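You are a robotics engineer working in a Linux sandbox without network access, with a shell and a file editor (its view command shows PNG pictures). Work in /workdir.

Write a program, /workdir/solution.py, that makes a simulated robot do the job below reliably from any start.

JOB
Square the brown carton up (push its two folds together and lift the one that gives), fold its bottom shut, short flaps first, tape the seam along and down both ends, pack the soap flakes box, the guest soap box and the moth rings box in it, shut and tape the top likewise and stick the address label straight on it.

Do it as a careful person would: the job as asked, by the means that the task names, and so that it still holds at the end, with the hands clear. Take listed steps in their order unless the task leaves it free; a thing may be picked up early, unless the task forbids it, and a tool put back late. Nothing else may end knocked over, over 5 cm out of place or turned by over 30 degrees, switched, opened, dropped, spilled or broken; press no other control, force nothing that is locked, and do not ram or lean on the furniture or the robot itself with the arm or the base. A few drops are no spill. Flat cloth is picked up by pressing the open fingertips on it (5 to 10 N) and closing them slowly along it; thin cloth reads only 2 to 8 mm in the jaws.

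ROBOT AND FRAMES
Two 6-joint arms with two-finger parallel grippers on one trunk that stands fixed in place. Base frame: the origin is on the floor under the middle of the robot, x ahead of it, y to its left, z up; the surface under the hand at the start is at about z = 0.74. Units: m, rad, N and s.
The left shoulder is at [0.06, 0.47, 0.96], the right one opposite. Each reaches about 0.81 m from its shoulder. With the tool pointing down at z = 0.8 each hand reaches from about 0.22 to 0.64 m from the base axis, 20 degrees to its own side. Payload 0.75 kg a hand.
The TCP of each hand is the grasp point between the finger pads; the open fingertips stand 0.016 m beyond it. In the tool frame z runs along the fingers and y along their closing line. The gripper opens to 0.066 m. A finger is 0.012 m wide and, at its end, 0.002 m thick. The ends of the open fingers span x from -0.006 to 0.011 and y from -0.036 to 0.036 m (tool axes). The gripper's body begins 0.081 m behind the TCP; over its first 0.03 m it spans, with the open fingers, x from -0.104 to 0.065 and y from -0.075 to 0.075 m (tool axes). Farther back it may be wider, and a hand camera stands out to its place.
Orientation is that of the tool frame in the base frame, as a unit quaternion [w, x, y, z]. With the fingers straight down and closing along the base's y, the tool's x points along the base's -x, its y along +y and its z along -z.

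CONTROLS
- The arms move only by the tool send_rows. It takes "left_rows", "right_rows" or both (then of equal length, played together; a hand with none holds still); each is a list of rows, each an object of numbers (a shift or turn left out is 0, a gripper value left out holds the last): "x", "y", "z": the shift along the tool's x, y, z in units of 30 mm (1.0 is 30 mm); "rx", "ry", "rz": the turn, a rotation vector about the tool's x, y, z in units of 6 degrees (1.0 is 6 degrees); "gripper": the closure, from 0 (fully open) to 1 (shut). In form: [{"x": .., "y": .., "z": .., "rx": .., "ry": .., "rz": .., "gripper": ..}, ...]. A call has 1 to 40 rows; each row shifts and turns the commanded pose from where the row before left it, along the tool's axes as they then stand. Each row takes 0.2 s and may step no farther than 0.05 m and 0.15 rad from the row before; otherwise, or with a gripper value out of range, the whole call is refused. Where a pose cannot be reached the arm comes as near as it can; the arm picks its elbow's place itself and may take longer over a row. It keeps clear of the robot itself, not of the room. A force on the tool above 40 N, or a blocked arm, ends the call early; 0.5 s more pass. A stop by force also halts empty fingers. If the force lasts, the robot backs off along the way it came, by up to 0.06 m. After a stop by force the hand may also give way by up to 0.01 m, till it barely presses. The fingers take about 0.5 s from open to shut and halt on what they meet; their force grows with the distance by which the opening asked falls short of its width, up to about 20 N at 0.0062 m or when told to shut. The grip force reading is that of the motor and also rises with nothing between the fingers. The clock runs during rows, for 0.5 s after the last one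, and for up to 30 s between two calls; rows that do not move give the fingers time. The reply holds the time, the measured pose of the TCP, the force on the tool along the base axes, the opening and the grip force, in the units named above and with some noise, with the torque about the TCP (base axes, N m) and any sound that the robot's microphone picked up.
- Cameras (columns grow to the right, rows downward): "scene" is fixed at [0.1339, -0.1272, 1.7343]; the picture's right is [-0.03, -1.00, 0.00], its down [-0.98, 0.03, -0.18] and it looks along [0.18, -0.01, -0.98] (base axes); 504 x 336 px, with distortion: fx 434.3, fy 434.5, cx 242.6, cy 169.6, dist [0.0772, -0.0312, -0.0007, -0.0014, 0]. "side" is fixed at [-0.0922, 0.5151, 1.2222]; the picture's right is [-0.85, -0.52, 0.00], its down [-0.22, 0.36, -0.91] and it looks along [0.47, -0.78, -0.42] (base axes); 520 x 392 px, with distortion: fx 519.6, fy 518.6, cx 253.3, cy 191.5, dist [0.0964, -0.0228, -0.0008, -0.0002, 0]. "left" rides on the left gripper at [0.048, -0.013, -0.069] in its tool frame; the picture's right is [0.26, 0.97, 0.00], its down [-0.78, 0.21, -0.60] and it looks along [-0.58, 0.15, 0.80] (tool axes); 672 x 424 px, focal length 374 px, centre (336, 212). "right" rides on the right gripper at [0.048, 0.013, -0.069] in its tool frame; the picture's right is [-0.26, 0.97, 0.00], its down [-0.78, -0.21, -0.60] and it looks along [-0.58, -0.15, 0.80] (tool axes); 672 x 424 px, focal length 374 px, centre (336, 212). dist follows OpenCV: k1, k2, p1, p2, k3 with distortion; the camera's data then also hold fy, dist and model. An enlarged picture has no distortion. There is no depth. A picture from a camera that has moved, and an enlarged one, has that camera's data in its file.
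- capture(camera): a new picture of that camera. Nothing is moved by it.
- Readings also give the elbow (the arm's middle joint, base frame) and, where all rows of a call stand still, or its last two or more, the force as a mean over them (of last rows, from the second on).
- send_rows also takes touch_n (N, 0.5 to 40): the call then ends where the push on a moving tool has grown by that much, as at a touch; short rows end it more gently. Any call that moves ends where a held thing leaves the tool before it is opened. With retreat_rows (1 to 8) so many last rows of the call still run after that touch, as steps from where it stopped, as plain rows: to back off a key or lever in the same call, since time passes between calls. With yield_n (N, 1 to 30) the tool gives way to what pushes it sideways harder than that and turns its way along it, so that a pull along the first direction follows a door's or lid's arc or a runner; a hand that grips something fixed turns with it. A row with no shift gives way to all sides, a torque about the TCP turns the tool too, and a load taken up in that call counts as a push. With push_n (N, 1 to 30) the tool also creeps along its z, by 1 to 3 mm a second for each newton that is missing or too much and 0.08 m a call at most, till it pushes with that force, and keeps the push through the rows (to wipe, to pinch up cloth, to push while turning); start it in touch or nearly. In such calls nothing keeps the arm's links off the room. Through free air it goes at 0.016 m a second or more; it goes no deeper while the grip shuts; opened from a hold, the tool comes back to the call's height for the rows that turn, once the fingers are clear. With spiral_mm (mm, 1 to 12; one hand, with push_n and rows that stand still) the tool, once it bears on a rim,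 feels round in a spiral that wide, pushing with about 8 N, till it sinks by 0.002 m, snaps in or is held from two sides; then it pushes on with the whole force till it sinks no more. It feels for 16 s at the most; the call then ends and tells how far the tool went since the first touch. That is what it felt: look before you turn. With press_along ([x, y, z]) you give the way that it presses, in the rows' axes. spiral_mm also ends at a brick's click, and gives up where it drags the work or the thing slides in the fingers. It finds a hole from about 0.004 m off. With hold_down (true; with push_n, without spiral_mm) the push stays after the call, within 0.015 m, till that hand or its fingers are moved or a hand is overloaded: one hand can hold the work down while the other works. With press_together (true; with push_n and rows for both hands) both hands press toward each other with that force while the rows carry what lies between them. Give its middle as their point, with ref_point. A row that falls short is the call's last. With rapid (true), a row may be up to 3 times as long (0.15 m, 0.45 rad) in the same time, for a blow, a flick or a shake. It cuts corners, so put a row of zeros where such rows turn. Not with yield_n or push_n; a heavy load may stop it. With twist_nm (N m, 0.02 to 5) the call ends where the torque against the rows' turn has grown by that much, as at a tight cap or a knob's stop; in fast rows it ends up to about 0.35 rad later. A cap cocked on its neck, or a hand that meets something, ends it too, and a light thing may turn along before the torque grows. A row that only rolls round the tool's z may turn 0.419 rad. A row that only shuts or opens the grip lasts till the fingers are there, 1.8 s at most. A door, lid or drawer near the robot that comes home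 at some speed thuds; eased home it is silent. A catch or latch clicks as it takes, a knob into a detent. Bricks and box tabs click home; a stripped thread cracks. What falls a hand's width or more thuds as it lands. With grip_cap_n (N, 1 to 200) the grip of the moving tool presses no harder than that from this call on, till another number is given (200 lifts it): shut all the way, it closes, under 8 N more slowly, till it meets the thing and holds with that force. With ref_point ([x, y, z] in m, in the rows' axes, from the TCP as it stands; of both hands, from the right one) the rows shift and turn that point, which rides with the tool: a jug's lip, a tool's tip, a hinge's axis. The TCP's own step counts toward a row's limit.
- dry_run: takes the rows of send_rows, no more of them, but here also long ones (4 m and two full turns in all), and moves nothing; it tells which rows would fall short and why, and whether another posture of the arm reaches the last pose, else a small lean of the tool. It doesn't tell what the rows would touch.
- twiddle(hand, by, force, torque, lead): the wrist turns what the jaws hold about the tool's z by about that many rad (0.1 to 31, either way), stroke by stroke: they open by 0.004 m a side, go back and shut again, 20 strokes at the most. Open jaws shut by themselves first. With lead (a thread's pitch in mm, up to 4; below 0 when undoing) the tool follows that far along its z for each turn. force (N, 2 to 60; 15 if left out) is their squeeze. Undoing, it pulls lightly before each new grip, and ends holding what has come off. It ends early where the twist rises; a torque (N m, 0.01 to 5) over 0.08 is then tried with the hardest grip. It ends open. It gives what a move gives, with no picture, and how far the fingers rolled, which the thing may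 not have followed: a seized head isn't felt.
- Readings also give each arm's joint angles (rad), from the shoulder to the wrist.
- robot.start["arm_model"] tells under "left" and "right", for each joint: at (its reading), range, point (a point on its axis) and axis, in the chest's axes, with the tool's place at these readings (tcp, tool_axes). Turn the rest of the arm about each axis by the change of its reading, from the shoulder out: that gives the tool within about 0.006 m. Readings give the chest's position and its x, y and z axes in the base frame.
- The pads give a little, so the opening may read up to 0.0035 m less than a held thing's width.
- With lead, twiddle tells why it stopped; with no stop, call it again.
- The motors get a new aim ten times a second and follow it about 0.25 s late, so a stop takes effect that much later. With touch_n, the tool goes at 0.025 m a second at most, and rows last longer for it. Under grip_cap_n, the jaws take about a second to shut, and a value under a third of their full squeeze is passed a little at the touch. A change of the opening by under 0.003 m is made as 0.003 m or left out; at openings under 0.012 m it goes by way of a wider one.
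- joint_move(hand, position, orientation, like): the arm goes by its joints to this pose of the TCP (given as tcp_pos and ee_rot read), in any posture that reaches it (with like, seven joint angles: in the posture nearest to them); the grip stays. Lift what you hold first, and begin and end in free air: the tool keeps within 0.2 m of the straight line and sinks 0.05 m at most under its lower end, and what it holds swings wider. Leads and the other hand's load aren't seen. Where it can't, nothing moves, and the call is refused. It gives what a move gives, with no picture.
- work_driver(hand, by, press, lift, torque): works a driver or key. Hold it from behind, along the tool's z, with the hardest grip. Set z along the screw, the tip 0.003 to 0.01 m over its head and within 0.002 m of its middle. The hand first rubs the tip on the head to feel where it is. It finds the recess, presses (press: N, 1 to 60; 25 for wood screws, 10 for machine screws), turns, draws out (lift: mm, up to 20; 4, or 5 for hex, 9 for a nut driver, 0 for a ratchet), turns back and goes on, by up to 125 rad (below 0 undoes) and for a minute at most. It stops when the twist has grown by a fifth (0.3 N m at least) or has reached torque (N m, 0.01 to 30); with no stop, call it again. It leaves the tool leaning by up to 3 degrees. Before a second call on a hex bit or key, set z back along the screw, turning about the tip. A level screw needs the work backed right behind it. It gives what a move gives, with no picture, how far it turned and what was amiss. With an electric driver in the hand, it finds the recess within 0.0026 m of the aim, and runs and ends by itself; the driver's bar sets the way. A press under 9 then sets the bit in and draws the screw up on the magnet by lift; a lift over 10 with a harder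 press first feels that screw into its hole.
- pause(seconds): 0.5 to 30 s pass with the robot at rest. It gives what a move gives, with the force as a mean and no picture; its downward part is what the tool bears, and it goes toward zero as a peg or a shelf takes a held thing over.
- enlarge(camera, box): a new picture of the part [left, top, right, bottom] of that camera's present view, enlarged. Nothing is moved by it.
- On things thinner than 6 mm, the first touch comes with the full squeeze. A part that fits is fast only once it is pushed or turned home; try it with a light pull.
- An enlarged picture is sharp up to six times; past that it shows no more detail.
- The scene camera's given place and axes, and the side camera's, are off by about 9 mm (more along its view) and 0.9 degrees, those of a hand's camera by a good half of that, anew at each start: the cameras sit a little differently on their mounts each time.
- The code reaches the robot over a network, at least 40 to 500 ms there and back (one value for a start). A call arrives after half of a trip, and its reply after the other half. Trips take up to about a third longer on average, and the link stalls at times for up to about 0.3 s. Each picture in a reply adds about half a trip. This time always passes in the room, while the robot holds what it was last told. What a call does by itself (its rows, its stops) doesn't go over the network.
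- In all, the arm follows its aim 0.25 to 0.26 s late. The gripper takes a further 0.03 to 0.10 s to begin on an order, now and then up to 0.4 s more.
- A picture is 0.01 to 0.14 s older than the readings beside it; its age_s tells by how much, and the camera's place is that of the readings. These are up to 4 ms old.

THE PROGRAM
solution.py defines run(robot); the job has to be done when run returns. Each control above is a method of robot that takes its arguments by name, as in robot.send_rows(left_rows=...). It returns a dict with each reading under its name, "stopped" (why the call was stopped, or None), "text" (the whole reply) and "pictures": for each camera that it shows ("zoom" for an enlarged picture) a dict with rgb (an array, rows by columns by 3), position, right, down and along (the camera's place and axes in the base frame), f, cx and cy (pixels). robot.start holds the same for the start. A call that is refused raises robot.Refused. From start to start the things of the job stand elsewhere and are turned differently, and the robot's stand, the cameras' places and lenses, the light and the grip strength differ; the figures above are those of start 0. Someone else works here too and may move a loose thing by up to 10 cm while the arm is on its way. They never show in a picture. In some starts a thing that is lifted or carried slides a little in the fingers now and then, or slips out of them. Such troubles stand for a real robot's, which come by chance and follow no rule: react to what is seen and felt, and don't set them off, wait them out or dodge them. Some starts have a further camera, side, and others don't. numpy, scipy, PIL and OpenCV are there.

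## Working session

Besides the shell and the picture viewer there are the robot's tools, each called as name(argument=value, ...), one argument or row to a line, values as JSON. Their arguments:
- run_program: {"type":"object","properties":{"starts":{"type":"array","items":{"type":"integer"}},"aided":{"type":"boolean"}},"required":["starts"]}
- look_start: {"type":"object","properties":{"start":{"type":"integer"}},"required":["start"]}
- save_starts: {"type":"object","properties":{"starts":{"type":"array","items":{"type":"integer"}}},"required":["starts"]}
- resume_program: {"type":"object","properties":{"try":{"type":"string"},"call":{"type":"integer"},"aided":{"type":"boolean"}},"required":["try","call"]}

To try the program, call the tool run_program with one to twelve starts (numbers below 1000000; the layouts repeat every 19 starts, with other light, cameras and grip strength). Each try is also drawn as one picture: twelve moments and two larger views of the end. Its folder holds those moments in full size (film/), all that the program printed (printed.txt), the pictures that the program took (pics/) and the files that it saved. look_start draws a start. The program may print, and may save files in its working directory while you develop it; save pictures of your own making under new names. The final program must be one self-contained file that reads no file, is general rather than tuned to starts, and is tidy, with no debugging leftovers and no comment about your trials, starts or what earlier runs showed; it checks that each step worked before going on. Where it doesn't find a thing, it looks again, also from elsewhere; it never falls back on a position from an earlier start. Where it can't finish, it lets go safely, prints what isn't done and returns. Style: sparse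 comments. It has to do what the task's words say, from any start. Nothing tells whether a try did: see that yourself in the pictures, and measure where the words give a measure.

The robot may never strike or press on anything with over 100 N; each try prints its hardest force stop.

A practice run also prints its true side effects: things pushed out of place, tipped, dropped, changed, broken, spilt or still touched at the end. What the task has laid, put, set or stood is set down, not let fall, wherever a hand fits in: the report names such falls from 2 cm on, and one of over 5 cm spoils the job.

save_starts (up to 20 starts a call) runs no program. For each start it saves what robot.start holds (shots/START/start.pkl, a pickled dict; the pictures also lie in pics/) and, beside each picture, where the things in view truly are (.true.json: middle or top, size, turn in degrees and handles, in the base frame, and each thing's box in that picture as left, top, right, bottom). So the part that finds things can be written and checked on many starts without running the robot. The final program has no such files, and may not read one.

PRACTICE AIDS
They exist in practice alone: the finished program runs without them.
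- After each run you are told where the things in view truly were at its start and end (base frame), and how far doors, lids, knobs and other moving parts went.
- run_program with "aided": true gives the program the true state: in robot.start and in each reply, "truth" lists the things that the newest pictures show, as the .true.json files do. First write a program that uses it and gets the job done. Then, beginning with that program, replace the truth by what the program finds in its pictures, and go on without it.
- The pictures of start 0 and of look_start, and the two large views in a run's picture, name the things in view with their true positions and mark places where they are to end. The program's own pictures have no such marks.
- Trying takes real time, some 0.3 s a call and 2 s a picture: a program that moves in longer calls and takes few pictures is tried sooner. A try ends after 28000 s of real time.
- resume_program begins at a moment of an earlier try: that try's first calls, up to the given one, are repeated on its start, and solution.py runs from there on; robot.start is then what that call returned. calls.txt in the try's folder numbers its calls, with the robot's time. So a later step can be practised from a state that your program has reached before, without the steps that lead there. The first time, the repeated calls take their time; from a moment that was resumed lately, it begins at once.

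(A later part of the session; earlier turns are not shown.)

```bash
cd /workdir && cat p/l_steps.py
```

```text
# ---------------------------------------------------------------- the job

class Job(Worker):
    carton = property(lambda self: self.things['carton'])
    gun = property(lambda self: self.things['tape gun'])

    def __init__(self, robot):
        super().__init__(robot)
        self.noted, self.bare, self.gun_place, self.turned, self.pinch = {}, [], None, None, None

    def attempt(self, step, *arguments):
        """Does a step. After trouble the hands back off, all is looked at anew, and the step goes on from how things are."""
        for tries in range(5):
            try:
                if tries:
                    self.recover()
                return step(*arguments)
            except (Trouble, self.arms.robot.Refused) as trouble:
                print(f'{trouble}; trying again' if tries < 4 else trouble)
        raise Trouble('it failed five times')

    def recover(self):
        self.back_off()
        if not self.things:
            return
        self.rest(*HANDS)
        c = self.carton
        for thing in [c] if self.pinch else self.things.values():
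            if thing is c and self.turned:
                self.seek(c, [*c.variants(), self.turned] + [self.turned.but(lying=True)] * bool(self.turned.legs))
            elif not (thing is self.gun and self.held or self.still_near(thing)):
                self.seek(thing, thing.variants())
        self.turned = None
        if self.bare or min(c.near, c.far) < 75:
            self.inspect()
        self.arrange()

    def inspect(self):
        """Finds how the carton's walls and flaps stand, from above and from both sides."""
        c = self.carton
        self.rest(*HANDS)
        views, cover = self.look(c), self.cover(c)
        self.watch(c)
        views += self.look(c)
        c.become(best_fit(c.variants(), views, cover).thing if c.lying else fit_flaps(c, views, cover))

    def give_up(self):
        for action in (self.back_off, lambda: self.held and self.lay_gun(), lambda: self.rest(*HANDS)):
            try:
                action()
            except (Trouble, self.arms.robot.Refused) as trouble:
                print(trouble)

    def prepare(self):
        self.things, leaflet, (self.room.near_edge, self.room.left_edge) = survey(*self.calibrate())
        del self.room.things['unseen']
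        self.room.put('leaflet', leaflet)

    def has_moved(self, thing):
        return thing.name not in self.noted or thing.distance(self.noted[thing.name]) > 0.015

    def label(self):
        feeder = self.things['label feeder']
        return Label(x=feeder.x, y=feeder.y, z=feeder.z, yaw=feeder.yaw)

    def arrange(self):
        """Plans the carton's places among the gun and the feeder, and stands the boxes aside, the easiest first."""
        room, neighbours = self.room, [self.gun_place or self.gun, self.things['label feeder']]
        if any(map(self.has_moved, neighbours)):
            self.update()
            room.put('tape gun', neighbours[0].bulk())
            for name in BOXES:
                room.put(name, NOTHING)
            self.plan = plan_places(room, self.carton, self.label())
            self.noted = {thing.name: thing.but() for thing in neighbours}
        pack = self.plan['top'].thing
        boxes = [box for name, box in self.things.items() if name in BOXES and not self.carton.holds(box)]

        def ease(box, hand='left'):
            return rate(room, Stroke(park_box, hand, box, box))
        while any(map(self.has_moved, boxes)):
            self.update()
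            box = max(filter(self.has_moved, boxes), key=ease)
            if ease(box) < min(ease(box, 'right') - 0.005, 0) and not self.held:
                spot = relay_spot(room, box)
                self.handle(Stroke(park_box, 'right', box, spot), spot)
                self.check(box)
            later = [Stroke(pack_box, 'left', other, pack) for other in boxes if not self.has_moved(other)]
            rate_all(room, later)
            busy = joined([swept(later), *(swept(self.plan[name].needs) for name in self.plan if name not in ('label', 'top tape'))])
            spot = parking_spot(room, box, pack, busy)
            self.handle(Stroke(park_box, 'left', box, spot), spot)
            self.check(box)
            self.noted[box.name] = box.but()

    def handle(self, stroke, target):
        arms, hand, box = self.arms, stroke.hand, stroke.things[0]
        self.ready(stroke)
        self.check(box)
        self.do('near', stroke)
        self.check(box)
        self.do('around', stroke, step=0.01)
        arms.grip(hand, 0, grip_cap_n=12)
        for phase, step in dict(lift=0.025, go=0.025, over=0.02, above=0.015, down=0.004).items():
            if not self.grips(hand, box.size[0]):
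                raise Trouble(f'the {box.name} is not in the hand')
            if not arms.move({hand: stroke[phase]}, step, 0.12) and self.grips(hand, box.size[0]):
                here, (lifted,), (gripped,) = arms.goal(hand), stroke['lift'], stroke['around']
                self.move({hand: [raised(here, lifted[0][2] - here[0][2]), lifted, raised(gripped, 0.015)]}, 0.015)
                self.do('around', stroke, step=0.004)
                raise Trouble(f'the {box.name} met something on its way')
        arms.grip(hand, box.size[0] + 0.008)
        self.perform(stroke, out=0.01, away=0.025)
        box.become(target)

    def bring(self, name, needs):
        """Moves the carton to its planned place, unless it has room enough where it is."""
        c, room, place = self.carton, self.room, self.plan[name]
        for enough in (0.009, 0.006, 0.003, 0, -0.004):
            self.update()
            if rate_all(room, needs(c)) >= min(enough, place.slack - 0.004):
                return
            target = c.but(x=place.thing.x, y=place.thing.y, yaw=place.thing.yaw)
            if c.lying and c.wall > 75:
                return
            if c.lying:
                way = needs_to_shift(room, slide, HANDS, c, target)
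                direct = rate_all(room, way) if c.wall < 6 else -1
                if direct < 0.002:
                    wish = target.but(y=(c.y + target.y) / 2 if c.wall < 6 else target.y, yaw=c.yaw)
                    detour = best_place(room, wish, lambda via: needs_to_shift(room, slide, HANDS, via.but(wall=2), target.but(wall=2))
                                        + needs_to_shift(room, tow, ['right' if c.y < 0 else 'left'], c, via), 0)
                    way = detour.needs[-1:] if detour.slack > direct + 0.003 else way
            else:
                ways = [(0, (carry, HANDS))] + [(0.006, (drag, [hand])) for hand in HANDS if min(c.near, c.far) > 25]
                way = best_of(room, ways, lambda way: needs_to_shift(room, *way, c, target)).needs
            self.shift([need for need in way if isinstance(need, Stroke)])
        raise Trouble('the carton does not come to its place')

    def shift(self, strokes):
        """Carries out strokes that take the carton somewhere."""
        c, steps = self.carton, dict(near=0.022, down=0.004, press=0.004, clamp=0.005, lift=0.008, go=0.016, lower=0.004, free=0.008)
        target = [thing for thing in strokes[0].things if isinstance(thing, Carton)][-1]
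        self.ready(*strokes)
        self.check(c)
        self.turned = target if (target.lying, target.legs) != (c.lying, c.legs) else None
        for phase in list(strokes[0].phases())[1:]:
            self.do(phase, *strokes, step=steps.get(phase, 0.02), turn=0.105)
            if phase == 'clamp' and strokes[0].make is carry:
                self.tighten(strokes)
        c.become(target)
        self.look(c)
        self.turned = None

    def tighten(self, strokes):
        for squeeze in (-0.0038, -0.0055, -0.007, -0.0085):
            if (self.arms.force('left') - self.arms.force('right'))[1] > 2 * 23:
                break
            for stroke in strokes:
                stroke.variant = dict(stroke.variant, squeeze=squeeze)
            self.do('clamp', *strokes)

    def square(self):
        """Opens the flat carton and holds it square until a short flap is folded in."""
        arms, c = self.arms, self.carton
        if c.wall > 75 and c.left > 25:
            return
        via, end = self.plan['stand'].thing, self.plan['bottom'].thing
        self.bring('square', lambda c: needs_to_square(self.room, c) + needs_to_carry(c.but(wall=85, left=45), via, end, 90))
        left, right = both = Stroke(stop_fold, 'left', c), Stroke(lift_fold, 'right', c)
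        self.ready(*both)
        self.check(c)
        self.perform(*both, near=0.02, down=0.004, squeeze=0.005)
        for one, other in zip(left['open'], right['open']):
            arms.correct('left', Z)
            arms.correct('right', c.ex)
            self.move({'left': [one], 'right': [other]}, 0.008)
        arms.relax()
        ease = 0
        for i in range(0, len(left['upright']), 2):
            self.move({'left': left['upright'][i:i + 2], 'right': [raised(pose, ease) for pose in right['upright'][i:i + 2]]}, 0.012)
            ease += 0.0005 * max(arms.force('right')[2] - 16, 0)
            if arms.force('right') @ c.ex > 28:
                raise Trouble('the carton does not open')
        c.wall = 90
        self.do('away', left, step=0.015)
        self.check(c)
        stroke = Stroke(brace, 'left', c)
        self.ready(stroke, busy=['right'])
        self.perform(stroke, near=0.02, fold=0.009, away=0.02)
        self.perform(right, lift=0.008, away=0.02)
        c.become(c, wall=84, left=44)
        self.look(c)
        if c.wall < 75:
            raise Trouble('the carton does not stay square')

    def stand(self):
        if self.carton.lying:
            self.shift(clamping(self.carton, self.plan['stand'].thing, self.plan['bottom'].thing, 90))

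    def shut(self, place):
        """Folds the short flaps, keeps them down, and folds the long ones over them."""
        c, self.bare = self.carton, ['right', 'left']
        if min(c.near, c.far) > 30 and min(c.left, c.right) > 70:
            return
        self.bring(place, lambda c: needs_to_shut(self.room, c))
        span = self.fold_shorts()
        self.fold_near_flap()
        hold = Stroke(hold_long, 'left', c)
        self.ready(hold, busy=['right'])
        self.check(c)
        self.perform(hold, near=0.012, fold=0.008)
        c.near = 90
        self.do('away', span, step=0.012)
        push = Stroke(push_long, 'right', c)
        self.ready(push, busy=['left'])
        self.check(c)
        self.perform(push, near=0.02, fold=0.008)
        self.do('away', hold, push, step=0.012)
        c.become(c, near=50, far=45, left=87, right=87)
        self.inspect()
        if min(c.near, c.far) < 30 or min(c.left, c.right) < 70:
            raise Trouble('the flaps stand open')

    def fold_shorts(self):
        c = self.carton
        left, right = both = Stroke(hold_short, 'left', c), Stroke(span_shorts, 'right', c)
        self.ready(*both)
        self.check(c)
        self.do('near', *both)
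        if c.left > 30:
            self.perform(left, half=0.008, fold=0.008)
            c.become(c, wall=88, left=90)
            self.check(c)
            both = [right]
        self.perform(*both, half=0.008, fold=0.008)
        c.become(c, wall=90, left=90, right=90)
        if c.legs:
            self.check(c)
        self.do('span', right, step=0.005, turn=0.05)
        self.do('away', left, step=0.012)
        return right

    def fold_near_flap(self):
        arms, c = self.arms, self.carton
        pinch = Stroke(pinch_long, 'left', c)
        self.ready(pinch, busy=['right'])
        if fit_flaps(c, self.check(c), self.cover(c), ['left']).left < 70:
            raise Trouble('the left flap is not held down')
        self.perform(pinch, near=0.02, around=0.015)
        arms.grip('left', 0)
        self.do('fold', pinch, step=0.008, turn=0.14)
        if arms.opening('left') > 0.012:
            raise Trouble('the long flap jams on a short one')
        self.do('back', pinch, step=0.01, turn=0.14)
        arms.grip('left', 0.03)
        self.do('away', pinch)
        c.near = 36

    def tape(self, place):
        """Lays two strips that overlap in the middle of the seam, and each again if it is not seen afterwards."""
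        c = self.carton
        if self.gun_place and not self.held:
            self.return_gun()
        while self.bare:
            if self.held:
                self.steady_gun()
                if self.held.z > 0.032 or rate_all(self.room, needs_to_tape(self.room, c)) < -0.004:
                    self.lay_gun()
            if not self.held:
                self.bring(place, lambda c: needs_to_tape(self.room, c))
                self.take_gun()
                self.steady_gun()
            self.tape_right() if self.bare[0] == 'right' else self.tape_left()
            del self.bare[0]
        self.return_gun()
        self.watch(c)
        self.bare = bare_ends(c, self.look(c))
        if self.bare:
            raise Trouble(f'tape is missing on the {" and ".join(self.bare)}')

    def take_gun(self):
        arms, gun = self.arms, self.gun
        stroke = Stroke(take_gun, 'right', gun)
        self.ready(stroke)
        self.check(gun)
        self.do('near', stroke)
        self.check(gun)
        self.gun_place = self.gun_place or gun.but()
        self.do('around', stroke, step=0.012)
        arms.grip('right', 0)
        self.held = HeldGun(z=0.012)
        arms.load['right'] = self.held.load()
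        self.do('lift', stroke, step=0.025)
        self.do('hang', stroke, turn=0.08)

    def measure_gun(self):
        """Finds how the gun sits in the hand, which the scene camera sees while it leans."""
        arms, held = self.arms, self.held
        if not self.grips('right', GUN_HANDLE):
            raise Trouble('the tape gun is not in the hand')
        self.ready(Stroke(show_gun, 'right', self.carton, held))
        arms.pause()
        arms.load['right'], held.tool = NOTHING, arms.pose('right')
        views = self.views_of(held, 0.07)
        guesses = [held.but(x=0, z=z, swing=swing, give=-3) for z in sweep(0.006, 0.048, 0.014) for swing in sweep(-30, 30, 5)]
        fit = max((refine(guess, views, held.doubts) for guess in guesses), key=lambda fit: fit.share)
        held.become(fit.thing if fit.share > 0.3 else held, give=0)
        arms.load['right'] = held.load()
        if fit.share <= 0.3:
            raise Trouble('the tape gun is not to be seen in the hand')

    def steady_gun(self):
        self.measure_gun()
        if abs(self.held.swing) > 12:
            stroke = Stroke(align_gun, 'right', self.gun, self.held)
            self.ready(stroke)
            self.do('tilt', stroke, turn=0.08)
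            self.held.swing = 0
            self.measure_gun()

    def lay_gun(self):
        arms = self.arms
        self.steady_gun()
        self.gun.become(self.gun_place, flipped=False)
        stroke = Stroke(lay_gun, 'right', self.gun, self.held.swing, self.held.z - 0.014)
        self.ready(stroke)
        self.perform(stroke, near=0.02, touch=0.004, lay=0.022)
        arms.grip('right', OPEN)
        arms.load['right'], self.held = NOTHING, None
        self.do('away', stroke)
        self.look(self.gun)

    def return_gun(self):
        for _ in range(3):
            if self.held:
                self.lay_gun()
            if self.gun.distance(self.gun_place) < 0.03 and not self.gun.flipped and abs(wrap(self.gun.yaw - self.gun_place.yaw)) < 18:
                self.gun_place = None
                return
            self.take_gun()
        raise Trouble('the tape gun does not come back to its place')

    def tape_right(self):
        arms, c = self.arms, self.carton
        hold, roll = Stroke(hold_end, 'left', c), Stroke(tape_right, 'right', c, self.held)
        self.ready(hold)
        self.check(c)
        self.perform(hold, near=0.02, press=0.008)
        c.become(c.flaps(90, 89))
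        self.check(c)
        self.ready(roll, busy=['left'])
        self.perform(roll, near=0.02, press=0.004, top=0.009, edge=0.008)
        arms.heard, opening = '', arms.opening('right')
        for i, pose in enumerate(roll['land']):
            stuck = 'rip' in arms.heard
            self.move({'right': [pose]}, 0.004)
            if stuck or arms.opening('right') > opening + 0.0006:
                break
        self.move({'right': [roll['wall'][-1 - i]]}, 0.006)
        self.do('away', roll, step=0.015)
        self.do('away', hold, step=0.015)
        c.become(best_fit([c, c.flaps(88, 50)], self.look(c), self.cover(c)).thing)
        if min(c.near, c.far) < 75:
            raise Trouble('the tape does not hold the flaps')

    def tape_left(self):
        c = self.carton
        hold, roll = Stroke(hold_edge, 'left', c), Stroke(tape_left, 'right', c, self.held, enough=0.004)
        self.ready(hold)
        self.check(c)
        self.perform(hold, near=0.02, press=0.005)
        self.ready(roll, busy=['left'])
        self.perform(roll, near=0.015, press=0.004, wall=0.006, edge=0.006, top=0.009, away=0.015)
        self.do('away', hold, step=0.012)
        self.look(c)

    def turn_over(self):
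        via, end = self.plan['turn over'].thing, self.plan['top'].thing
        if self.carton.lying:
            self.shift(clamping(self.carton, self.plan['stand'].thing, end, 90))
        elif not self.carton.legs:
            self.bring('turn over', lambda c: needs_to_carry(c, via, end, 180))
            self.shift(clamping(self.carton, via, end, 180))

    def spread(self):
        """Bends the top flaps outward, so that the hand fits in between them."""
        c = self.carton
        self.bring('top', lambda c: needs_to_pack(self.room, c))
        for make, rests in ((spread_short, dict(left=-26, right=-26)), (spread_long, dict(near=-22, far=-22))):
            if max(getattr(c, side) for side in rests) > -14:
                both = [Stroke(make, hand, c) for hand in HANDS]
                self.ready(*both)
                self.check(c)
                self.perform(*both, near=0.02, enter=0.012, bend=0.008, away=0.018)
                c.become(c, **rests)
                self.look(c)
        if max(getattr(c, side) for side in SIDES) > -14:
            raise Trouble('the top flaps do not stay open')

    def pack(self, name):
        box, c = self.things[name], self.carton
        if not c.holds(box):
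            self.check(c)
            self.handle(Stroke(pack_box, 'left', box, c), packed(box, c))
            self.rest('left')
            self.check(box)
        del self.things[name], self.room.things[name]

    def peel_label(self):
        arms, c = self.arms, self.carton
        self.pinch, arms.load['left'] = None, NOTHING
        self.look(self.things['label feeder'])
        label = self.label()
        self.bring('label', lambda c: needs_to_label(self.room, c, label))
        take = Stroke(take_label, 'left', label, c.but())
        self.ready(take)
        self.check(c)
        self.check(label)
        self.do('near', take)
        self.check(label)
        self.do('around', take, step=0.008)
        arms.grip('left', 0)
        self.pinch, arms.load['left'] = take, solid(0.055 * Z, (0.05, 0.002, 0.05))
        self.perform(take, peel=0.008, go=0.02)

    def lay_label(self):
        """Lays the label's far end on the carton, and sets it right while it still lies loose. Gives its place."""
        c, take, aim = self.carton, self.pinch, self.pinch.things[1]
        self.look(c)
        aim.become(c)
        spot, seen = label_spot(c), label_spot(c)
        for last in (False, False, True):
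            self.move({'left': take['go'][-1:]})
            self.do('lay', take, step=0.008)
            self.look(seen)
            if last or seen.distance(spot) < 0.01 and abs(seen.yaw - spot.yaw) < 2.5:
                return seen
            aim.yaw += spot.yaw - seen.yaw
            aim.x, aim.y = (spot.at() + rot(Z, spot.yaw - seen.yaw) @ (aim.at() - seen.at()))[:2]
            seen.become(spot)

    def find_label(self):
        self.watch(self.carton)
        self.look(self.carton)
        seen = label_spot(self.carton)
        self.look(seen)
        return seen

    def stick_label(self):
        arms = self.arms
        if not self.pinch or self.still_near(self.label()):
            self.peel_label()
        elif len(arms.load['left']):
            self.room.travel('left', self.pinch.path[-1])
        press = Stroke(press_label, 'right', self.carton, self.lay_label() if len(arms.load['left']) else self.find_label())
        self.ready(press, busy=['left'] * len(arms.load['left']))
        for i in range(4):
            self.perform(press, **{f'above {i}': 0.015, f'press {i}': 0.004})
            if len(arms.load['left']):
                arms.grip('left', 0.007)
                arms.load['left'] = NOTHING
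                self.perform(self.pinch, out=0.005, away=0.02)
            self.do(f'lift {i}', press, step=0.008)
        self.do('away', press)

    def check_label(self):
        c, seen = self.carton, self.find_label()
        if abs(seen.yaw - label_spot(c).yaw) > 6 or not all(c.holds(Thing(x=x, y=y)) for x, y, _ in corners(seen.solids())[0]):
            raise RuntimeError('it is not straight on the carton')

    def steps(self):
        return [('find the things', self.prepare), ('stand the boxes aside', self.arrange),
                ('square the carton up', self.square), ('stand it on its head', self.stand),
                ('fold the bottom shut', self.shut, 'bottom'), ('tape the bottom', self.tape, 'bottom tape'),
                ('turn the carton over', self.turn_over), ('spread the top flaps', self.spread),
                *((f'pack the {name}', self.pack, name) for name in BOXES),
                ('fold the top shut', self.shut, 'top'), ('tape the top', self.tape, 'top tape'),
                ('stick the label on', self.stick_label), ('check the label', self.check_label),
                ('take the hands away', self.rest, *HANDS)]
```

```bash
cd /workdir && cat p/k_job.py p/c_arms.py
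```

```text
# ---------------------------------------------------------------- looking and moving on purpose

class Worker:
    """Keeps track of the things and carries out strokes."""

    def __init__(self, robot):
        self.arms = Arms(robot)
        self.room, self.eyes = Room(self.arms), Eyes(self.arms)
        self.things, self.held = {}, None

    def rest(self, *hands):
        """Takes hands high up beside their shoulders, out of the way."""
        self.update()
        for hand in hands:
            places = [vec(waist, -0.2, 1.35, 0, 1.9, waist) for waist in (-0.25, 0, 0.25)]
            self.room.travel(hand, max(places, key=lambda q: min(self.room.slack(hand, q[None], self.arms.tool_shape(hand)), 0.01)))

    def scan(self, hand, count):
        """Pictures of the table from well-spread postures."""
        random, goals, views = self.room.random, [], []
        while len(goals) < count:
            eye = random.uniform((0.15, -0.05, 1.0), (0.42, 0.4, 1.2)) * [1, -SIDE[hand], 1]
            target = vec(random.uniform(0.38, 0.6), 0.4 * eye[1] + random.uniform(-0.25, 0.1), 0.78)
            for q in postures(hand, [looking(hand, eye, target, rot(Z, random.uniform(0, 360)) @ X)])[:1]:
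                if abs(q[0, 3]) < 2 and q[0, 4] > 0.3 and q[0, 1] > -0.35 and self.room.slack(hand, q, hand_shape(hand, OPEN)) > 0.02:
                    goals.append(q[0])
        while goals:
            self.room.travel(hand, goals.pop(np.argmin(norm((goals - self.arms.aim[hand]) * LEVER))))
            self.arms.pause()
            views.append(self.eyes.take(hand))
        self.rest(hand)
        return views

    def calibrate(self):
        """Finds the errors of the joints and cameras; gives the calibrated views and the points seen in them."""
        arms, room, eyes = self.arms, self.room, self.eyes
        room.put('unseen', joined([block((0.17, -1, 0.7), (1, 1, 0.84)), block((0.5, -0.6, 0.7), (1, 0.3, 1.02))]), 0.03)
        if 'side' in eyes.fixed:
            place = eyes.stated('side')[0]
            room.put('side camera', joined([solid(place, (0.05, 0.05, 0.04)), solid(place - 0.3 * Z, (0.025, 0.025, 0.3))]))
        self.rest(*HANDS)
        views = [view for name in eyes.fixed for view in eyes.quarters(name)]
        for count in (11, 6, 6):
            views += self.scan('right', count) + self.scan('left', count)
            fix, points, support = calibrate(views)
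            if min(support['left'], support['right'], 8 * support['scene']) >= 500:
                break
        arms.pause()
        views += [eyes.take(hand) for hand in HANDS]
        eyes.fix = fix
        eyes.white = {name: table_tint([view for view in views if view.name == name]) for name in fix}
        for hand in HANDS:
            arms.aim[hand] = arms.aim[hand] + fix[hand][6:] - arms.offset[hand]
            arms.offset[hand] = fix[hand][6:]
        for view in views:
            view.eye, view.axes = camera_pose(view.name, view.given, fix[view.name])
            view.white = eyes.white[view.name]
        return [view for view in views if view.name != 'side'], points

    def update(self):
        for name, thing in self.things.items():
            self.room.put(name, thing.bulk(), 0.015 if name in BOXES else 0.025)
        if self.held:
            self.room.put(self.held.name, NOTHING)

    def cover(self, thing):
        return joined(other.solids() for name, other in self.things.items()
                      if name != thing.name and not (self.held and name == self.held.name))

    def views_of(self, thing, border):
        """New pictures from all cameras that have a thing in sight."""
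        self.arms.pause()
        points = corners(grown(thing.solids(), border)).reshape(-1, 3)
        views = [self.eyes.around('scene', points)]
        for hand in HANDS:
            eye, axes = camera_pose(hand, self.arms.read_joints(hand), self.eyes.fix[hand])
            local = (points - eye) @ axes
            if ((np.abs(local[:, :2]) < local[:, 2:] * [0.85, 0.53]).all(1) & (local[:, 2] < 0.55)).mean() > 0.2:
                views.append(self.eyes.take(hand))
        return [view for view in views if view]

    def look(self, thing):
        """Fits a thing to new pictures, if need be to wider ones. Gives the pictures."""
        for border in (0.018, 0.13):
            views = self.views_of(thing, border)
            fit = locate(thing, views, self.cover(thing))
            if fit.share > 0.45:
                thing.become(fit.thing)
                self.update()
                return views
        raise Trouble(f'the {thing.name} is not to be seen')

    def check(self, thing):
        before = thing.but()
        views = self.look(thing)
        if thing.distance(before) > 0.025:
            raise Trouble(f'the {thing.name} has moved')
        return views

    def free_hands(self):
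        return [hand for hand in HANDS if not len(self.arms.load[hand])]

    def watch(self, thing):
        self.update()
        for hand in self.free_hands():
            stroke = Stroke(watch, hand, thing)
            if rate(self.room, stroke) > 0:
                self.ready(stroke)

    def still_near(self, thing):
        """Looks for a thing about its last place, from afar and then from close by."""
        for close in (False, True):
            if close:
                self.watch(thing)
            fit = locate(thing, self.views_of(thing, 0.1), self.cover(thing))
            if fit.share > 0.7:
                thing.become(fit.thing)
                return True

    def seek(self, thing, variants):
        """Looks for a thing all over the table, from more and more places."""
        views, cover = [], self.cover(thing)
        for spots in ((), (0.42, -0.5), (0.1, -0.2)):
            for y in spots:
                self.watch(thing.but(x=0.38, y=y))
                self.arms.pause()
                views += map(self.eyes.take, self.free_hands())
            self.rest(*HANDS)
            self.arms.pause()
            views += self.eyes.quarters('scene')
            guess, share, _ = find(variants, views, 45, cover)
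            if share > 0.35:
                self.watch(guess)
                fit = best_fit([guess, *guess.variants()], self.views_of(guess, 0.03), cover)
                if fit.share > 0.55:
                    return thing.become(fit.thing)
        raise Trouble(f'the {thing.name} is lost')

    def back_off(self):
        """Lets go of all but the tape gun, and draws the hands back along their fingers and upward."""
        arms = self.arms
        arms.relax()
        if self.held and not self.grips('right', GUN_HANDLE):
            self.held, arms.load['right'] = None, NOTHING
        self.update()
        for hand in reversed(HANDS):
            if arms.unsure[hand]:
                arms.swing(hand, arms.joints(hand))
            if hand in self.free_hands() and arms.opening(hand) > arms.width[hand] + 0.002:
                arms.grip(hand, min(arms.opening(hand) + 0.012, OPEN), grip_cap_n=200)
            pose, ways = arms.goal(hand), itertools.product((0.035, 0.018, 0), (0.06, 0.03))
            for back, up in ways if self.room.slack(hand, arms.aim[hand][None], arms.tool_shape(hand)) < 0.02 else ():
                track = [moved(pose, -back * pose[1][:, 2] + rise * Z) for rise in (0.003, up)]
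                q = nearest_posture(hand, track, arms.aim[hand])
                if q is not None and joint_room(q - arms.offset[hand]) > -0.02:
                    self.move({hand: track}, 0.008)
                    break

    def grips(self, hand, width):
        return abs(self.arms.opening(hand) + 0.001 - width) < 0.007

    def ready(self, *strokes, busy=()):
        """Brings hands to the starts of their strokes, and an idle hand out of their way."""
        arms, room = self.arms, self.room
        self.update()
        for stroke in strokes:
            if rate(room, stroke) < -0.009:
                raise Trouble(f'no room for the {stroke.hand} hand to work')
        waiting = [hand for hand in HANDS if hand not in busy]
        for stroke in strokes:
            hand, other = stroke.hand, OTHER[stroke.hand]
            waiting.remove(hand)
            path = stroke.path if len(strokes) == 1 else stroke.path[:1]
            if other in waiting and gaps(arm_shape(hand, thinned(path), stroke.tool()), arms.shape(other)).min() < 0.045:
                self.rest(other)
            if not len(arms.load[hand]) and arms.width[hand] != stroke.make.width:
                arms.grip(hand, stroke.make.width, grip_cap_n=200)
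            room.travel(hand, stroke.path[0])

    def perform(self, *strokes, **steps):
        """Carries out the named phases, each in steps of the given length."""
        for phase, step in steps.items():
            self.do(phase, *strokes, step=step)

    def do(self, phase, *strokes, step=0.02, turn=0.12):
        self.move({stroke.hand: stroke[phase] for stroke in strokes}, step, turn)

    def move(self, tracks, step=0.02, turn=0.12):
        if not self.arms.move(tracks, step, turn):
            raise Trouble('a hand was stopped')


# ---------------------------------------------------------------- moving the arms

STICTION = vec(3.4, 15, 7.5, 4, 5, 4) * 1e-3
NOTHING = joined([])


def sag(q):
    return vec(0, -0.012 - 0.057 * (0.06 * math.cos(q[1]) + 0.3 * math.sin(q[1])), -0.006, 0, 0, 0)


def eased(path):
    """Slows the end of a joint path so that the arm does not overshoot."""
    return np.vstack([path[:-1], path[-2] + np.outer([0.62, 0.88, 1], path[-1] - path[-2])])


class Arms:
    """Drives the arms in true joint angles, which are the read ones plus a calibrated offset."""

    def __init__(self, robot):
        self.robot, self.last = robot, robot.start
        self.offset = {hand: np.zeros(6) for hand in HANDS}
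        self.width = {hand: self.last[hand + '_width'] for hand in HANDS}
        self.load = {hand: NOTHING for hand in HANDS}
        self.sent, self.aim, self.drag, self.bias, self.unsure = {}, {}, {}, {}, {}
        self.heard = ''
        for hand in HANDS:
            self.resync(hand)

    def call(self, name, **arguments):
        self.last = getattr(self.robot, name)(**arguments)
        self.heard += ''.join(line for line in self.last['text'].splitlines() if line.startswith('heard'))
        if self.last['stopped']:
            for hand in HANDS:
                if name == 'pause' or hand + '_rows' in arguments or hand == arguments.get('hand'):
                    self.resync(hand)
            return False
        return True

    def pause(self):
        return self.call('pause', seconds=0.5)

    def read_pose(self, hand):
        w, x, y, z = self.last[hand + '_ee_rot']
        return np.array(self.last[hand + '_tcp_pos']), Rotation.from_quat([x, y, z, w]).as_matrix()

    def read_joints(self, hand):
        coarse = np.delete(self.last[hand + '_joint angles'], 2)
        fine = nearest_posture(hand, [self.read_pose(hand)], coarse)
        return fine[0] if fine is not None and np.abs(fine[0] - coarse).max() < 0.012 else coarse

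    def joints(self, hand):
        return self.read_joints(hand) + self.offset[hand]

    def pose(self, hand):
        return forward(hand, self.joints(hand))

    def goal(self, hand):
        return forward(hand, self.aim[hand])

    def opening(self, hand):
        return self.last[hand + '_width']

    def force(self, hand):
        return np.array(self.last[hand + '_wrist_force'])

    def tool_shape(self, hand, width=None):
        return joined([hand_shape(hand, max(self.width[hand], self.opening(hand)) if width is None else width),
                       self.load[hand]])

    def shape(self, hand):
        return arm_shape(hand, self.joints(hand), self.tool_shape(hand))

    def resync(self, hand):
        self.sent[hand], self.aim[hand] = self.read_pose(hand), self.joints(hand)
        self.drag[hand], self.bias[hand], self.unsure[hand] = np.zeros(6), np.zeros(6), True

    def command(self, hand, q):
        """The pose to ask for so that the joints come to rest at q, despite weight and friction."""
        self.drag[hand] = np.clip(self.drag[hand] + (q - self.aim[hand]) / 0.003, -1, 1)
        self.aim[hand] = q
        return q - self.offset[hand] + sag(q) + STICTION * self.drag[hand] + self.bias[hand]

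    def swing(self, hand, q):
        """One move by the joints; it also fixes what the commanded pose is."""
        asked = self.command(hand, q)
        self.sent[hand], self.unsure[hand] = forward(hand, asked), False
        x, y, z, w = Rotation.from_matrix(self.sent[hand][1]).as_quat().tolist()
        try:
            return self.call('joint_move', hand=hand, position=self.sent[hand][0].tolist(), orientation=[w, x, y, z],
                             like=np.insert(asked, 2, 0).tolist())
        except self.robot.Refused:
            self.resync(hand)
            return False

    def follow(self, paths, widths=(), **options):
        """Plays joint paths of equal length, a row for each entry. False if the robot stopped early."""
        self.width.update(widths)
        rows = {hand: [] for hand in paths}
        for entry in zip(*paths.values()):
            poses = {hand: forward(hand, self.command(hand, q)) for hand, q in zip(paths, entry)}
            n = max(steps_between(self.sent[hand], poses[hand], 0.049, 0.147) for hand in paths)
            for hand in paths:
                for p, R in blend(self.sent[hand], poses[hand], np.arange(1, n + 1) / n):
                    p0, R0 = self.sent[hand]
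                    values = [*(p - p0) @ R0 / 0.03, *np.degrees(turn_of(R0.T @ R)) / 6]
                    row = dict(zip(('x', 'y', 'z', 'rx', 'ry', 'rz'), map(float, values)))
                    if hand in widths:
                        row['gripper'] = float(np.clip(1 - widths[hand] / OPEN, 0, 1))
                    rows[hand].append(row)
                    self.sent[hand] = p0 + R0 @ vec(*values[:3]) * 0.03, R0 @ turned(np.radians(values[3:]) * 6)
        return self.play(rows, **options)

    def play(self, rows, **options):
        """A row that falls short ends its call; if it does so by little, the other rows still follow."""
        done, missed = 0, 0.0
        while done < max(map(len, rows.values())):
            if not self.call('send_rows', **{hand + '_rows': part[done:done + 40] for hand, part in rows.items()}, **options):
                return False
            short = re.search(r': row (\d+) .*short by ([\d.]+) m and ([\d.]+) rad', self.last['text'])
            if 'out of reach' in self.last['text']:
                missed += float(short[2]) + 0.07 * float(short[3]) if short else 1
                self.unsure.update(dict.fromkeys(rows, True))
            if missed > 0.02:
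                for hand in rows:
                    self.resync(hand)
                return False
            done += int(short[1]) if short else 40
        return True

    def grip(self, hand, width, **options):
        return self.follow({hand: [self.aim[hand]]}, {hand: width}, **options)

    def trace(self, tracks, step, turn=0.12):
        """Joint paths from the present aim through pose lists."""
        n = max(map(len, tracks.values()))
        dense = fill({hand: [self.goal(hand), *track, *track[-1:] * (n - len(track))]
                      for hand, track in tracks.items()}, step, turn)
        paths = {hand: nearest_posture(hand, poses, self.aim[hand]) for hand, poses in dense.items()}
        for hand, q in paths.items():
            if q is None or joint_room(q[1:] - self.offset[hand]) < -0.03:
                raise Trouble(f'the {hand} hand cannot reach where it has to go')
        return paths

    def move(self, tracks, step, turn):
        return self.follow({hand: eased(q)[1:] for hand, q in self.trace(tracks, step, turn).items()})

    def relax(self):
        self.bias = {hand: np.zeros(6) for hand in HANDS}

    def correct(self, hand, free):
        """Leans the command against a load, so that the fingertips keep their aim across a direction."""
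        (p, R), (P, Q) = self.pose(hand), self.goal(hand)
        error = P + 0.016 * Q[:, 2] - p - 0.016 * R[:, 2]
        twist = np.r_[error - free * (error @ free), turn_of(Q @ R.T)]
        self.bias[hand] = self.bias[hand] + 0.8 * np.linalg.lstsq(jacobian(hand, self.joints(hand)), twist, 1e-2)[0]


class Room:
    """Known obstacles, and collision-free joint paths among them."""

    def __init__(self, arms):
        self.arms = arms
        self.things = {'table': (block((-0.2, -2, 0.5), (2, 2, TABLE)), 0.02), 'platform': (PLATFORM, 0.025),
                       'behind': (block((-0.6, -0.3, 0.8), (0.0, 0.3, 2)), 0.02)}
        self.random = np.random.default_rng(0)

    def put(self, name, solids, margin=0.025):
        self.things[name] = solids, margin

    def obstacles(self, without=()):
        kept = [thing for name, thing in self.things.items() if name not in without]
        return joined(solids for solids, _ in kept), np.concatenate([[m] * len(solids) for solids, m in kept])

    def clearance(self, hand, q, tool_shape, obstacles):
        """Gaps between an arm's parts, but the upper arm, and obstacles along a joint path."""
        shape = arm_shape(hand, q, tool_shape)
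        own = gaps(shape[:, ARM_PARTS + 1:], np.concatenate([shape[:, :3], np.broadcast_to(self.base(hand), (len(q), 1, 5, 3))], 1))
        return gaps(shape[:, 1:], obstacles), own.min((1, 2))

    @staticmethod
    def base(hand):
        return solid(SHOULDER[hand] - 0.04 * Z, (0.075, 0.075, 0.1))

    def route(self, hand, goal):
        """Corner points of a path from the present aim to a goal, by a two-way random tree."""
        arms, start = self.arms, self.arms.aim[hand]
        tool, other = arms.tool_shape(hand), arms.shape(OTHER[hand])
        solids, margins = self.obstacles()
        solids, margins = joined([solids, other]), np.r_[np.maximum(margins, 0.022), [0.04] * len(other)]
        at_ends, own_at_ends = self.clearance(hand, np.array([start, goal]), tool, solids)
        low, high = LOW + arms.offset[hand] + 0.06, HIGH + arms.offset[hand] - 0.06

        def length(a, b):
            return norm((a - b) * LEVER)

        def free_share(a, b):
            q = np.linspace(a, b, 2 + int(length(a, b) / 0.015))
            for first in range(1, len(q), 12):
                part = q[first:first + 12]
                gap, own = self.clearance(hand, part, tool, solids)
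                need = margins
                for end, there in zip((start, goal), at_ends):
                    need = np.minimum(need, there - 0.003 + 0.1 * length(part, end)[:, None, None])
                blocked = (gap < need).any((1, 2)) | (own < min(0.01, own_at_ends.min() - 0.003))
                if blocked.any():
                    return (first + blocked.argmax() - 1) / (len(q) - 1)
            return 1

        def free(a, b):
            return free_share(a, b) == 1

        def grow(tree, target):
            nearest = min(tree, key=lambda path: length(path[-1], target))
            share = free_share(nearest[-1], target)
            if share > 0:
                tree.append(nearest + [target if share == 1 else nearest[-1] + (target - nearest[-1]) * share * 0.7])
                return tree[-1]

        trees, path = ([[start]], [[goal]]), [start, goal] if free(start, goal) else None
        for i in range(1500):
            if path:
                break
            tree, spread = trees[i % 2], self.random.uniform(0.03, 0.15 + 0.0003 * i)
            centre = start + (goal - start) * self.random.uniform() if i % 4 < 2 else tree[self.random.integers(len(tree))][-1]
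            sample = centre + self.random.normal(0, spread, 6) / np.maximum(LEVER, 0.3)
            one = grow(tree, np.clip(sample, low, high))
            two = one and grow(trees[1 - i % 2], one[-1])
            if two and length(one[-1], two[-1]) < 1e-9:
                path = (one + two[-2::-1])[::1 - 2 * (i % 2)]
        if not path:
            raise Trouble(f'no free way for the {hand} hand')
        for _ in range(25 if len(path) > 2 else 0):
            i, j = np.sort(self.random.integers(len(path) - 1, size=2))
            a, b = (path[k] + (path[k + 1] - path[k]) * self.random.uniform() for k in (i, j))
            if i < j and free(a, b):
                path[i + 1:j + 1] = [a, b]
        for i in range(len(path) - 2, 0, -1):
            if free(path[i - 1], path[i + 1]):
                del path[i]
        return path

    def travel(self, hand, goal):
        """Moves a hand through free air; the wrist's singularity is crossed by a joint move."""
        arms = self.arms
        arms.bias[hand] = np.zeros(6)
        if arms.unsure[hand]:
            arms.swing(hand, arms.joints(hand))
        corners_, path = self.route(hand, goal), [arms.aim[hand]]
        for a, b in zip(corners_, corners_[1:]):
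            n = max(norm((a - b) * LEVER) / 0.05, np.abs(a - b).max() / 0.13)
            path += list(eased(np.linspace(a, b, 2 + int(n)))[1:])
        path = np.array(path)
        singular = np.abs(path[:, 4] - arms.offset[hand][4]) < 0.15
        awkward = singular[1:] | singular[:-1]
        for by_joints, group in itertools.groupby(range(1, len(path)), key=lambda i: awkward[i - 1]):
            part = path[list(group)]
            stops = part[::-8][::-1]
            if not (all(arms.swing(hand, q) for q in stops) if by_joints else arms.follow({hand: part})):
                raise Trouble(f'the {hand} hand was stopped on its way')
        if np.abs(arms.joints(hand) - goal).max() > 0.1 and not arms.swing(hand, goal):
            raise Trouble(f'the {hand} hand did not arrive')

    def slack(self, hand, q, tool, without=()):
        """How much room a joint path has to spare, in metres: to obstacles and, scaled, to joint limits."""
        solids, margins = self.obstacles((*without, 'table', 'platform'))
        read = q - self.arms.offset[hand]
        gap, own = self.clearance(hand, q, tool, solids)
        platform = gaps(arm_shape(hand, read, tool[:BODY_PARTS + FINGER_PARTS])[:, 2:], PLATFORM).min()
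        table = corners(arm_shape(hand, q, tool[:BODY_PARTS]))[..., 2].min() - TABLE
        return min((gap - margins + 0.015).min(), own.min(), 1.5 * (platform - 0.0055), table, spare_reach(read))

    def spare(self, solids, without=()):
        others, margins = self.obstacles((*without, 'table'))
        return (gaps(solids[None], others) - margins + 0.015).min()
```

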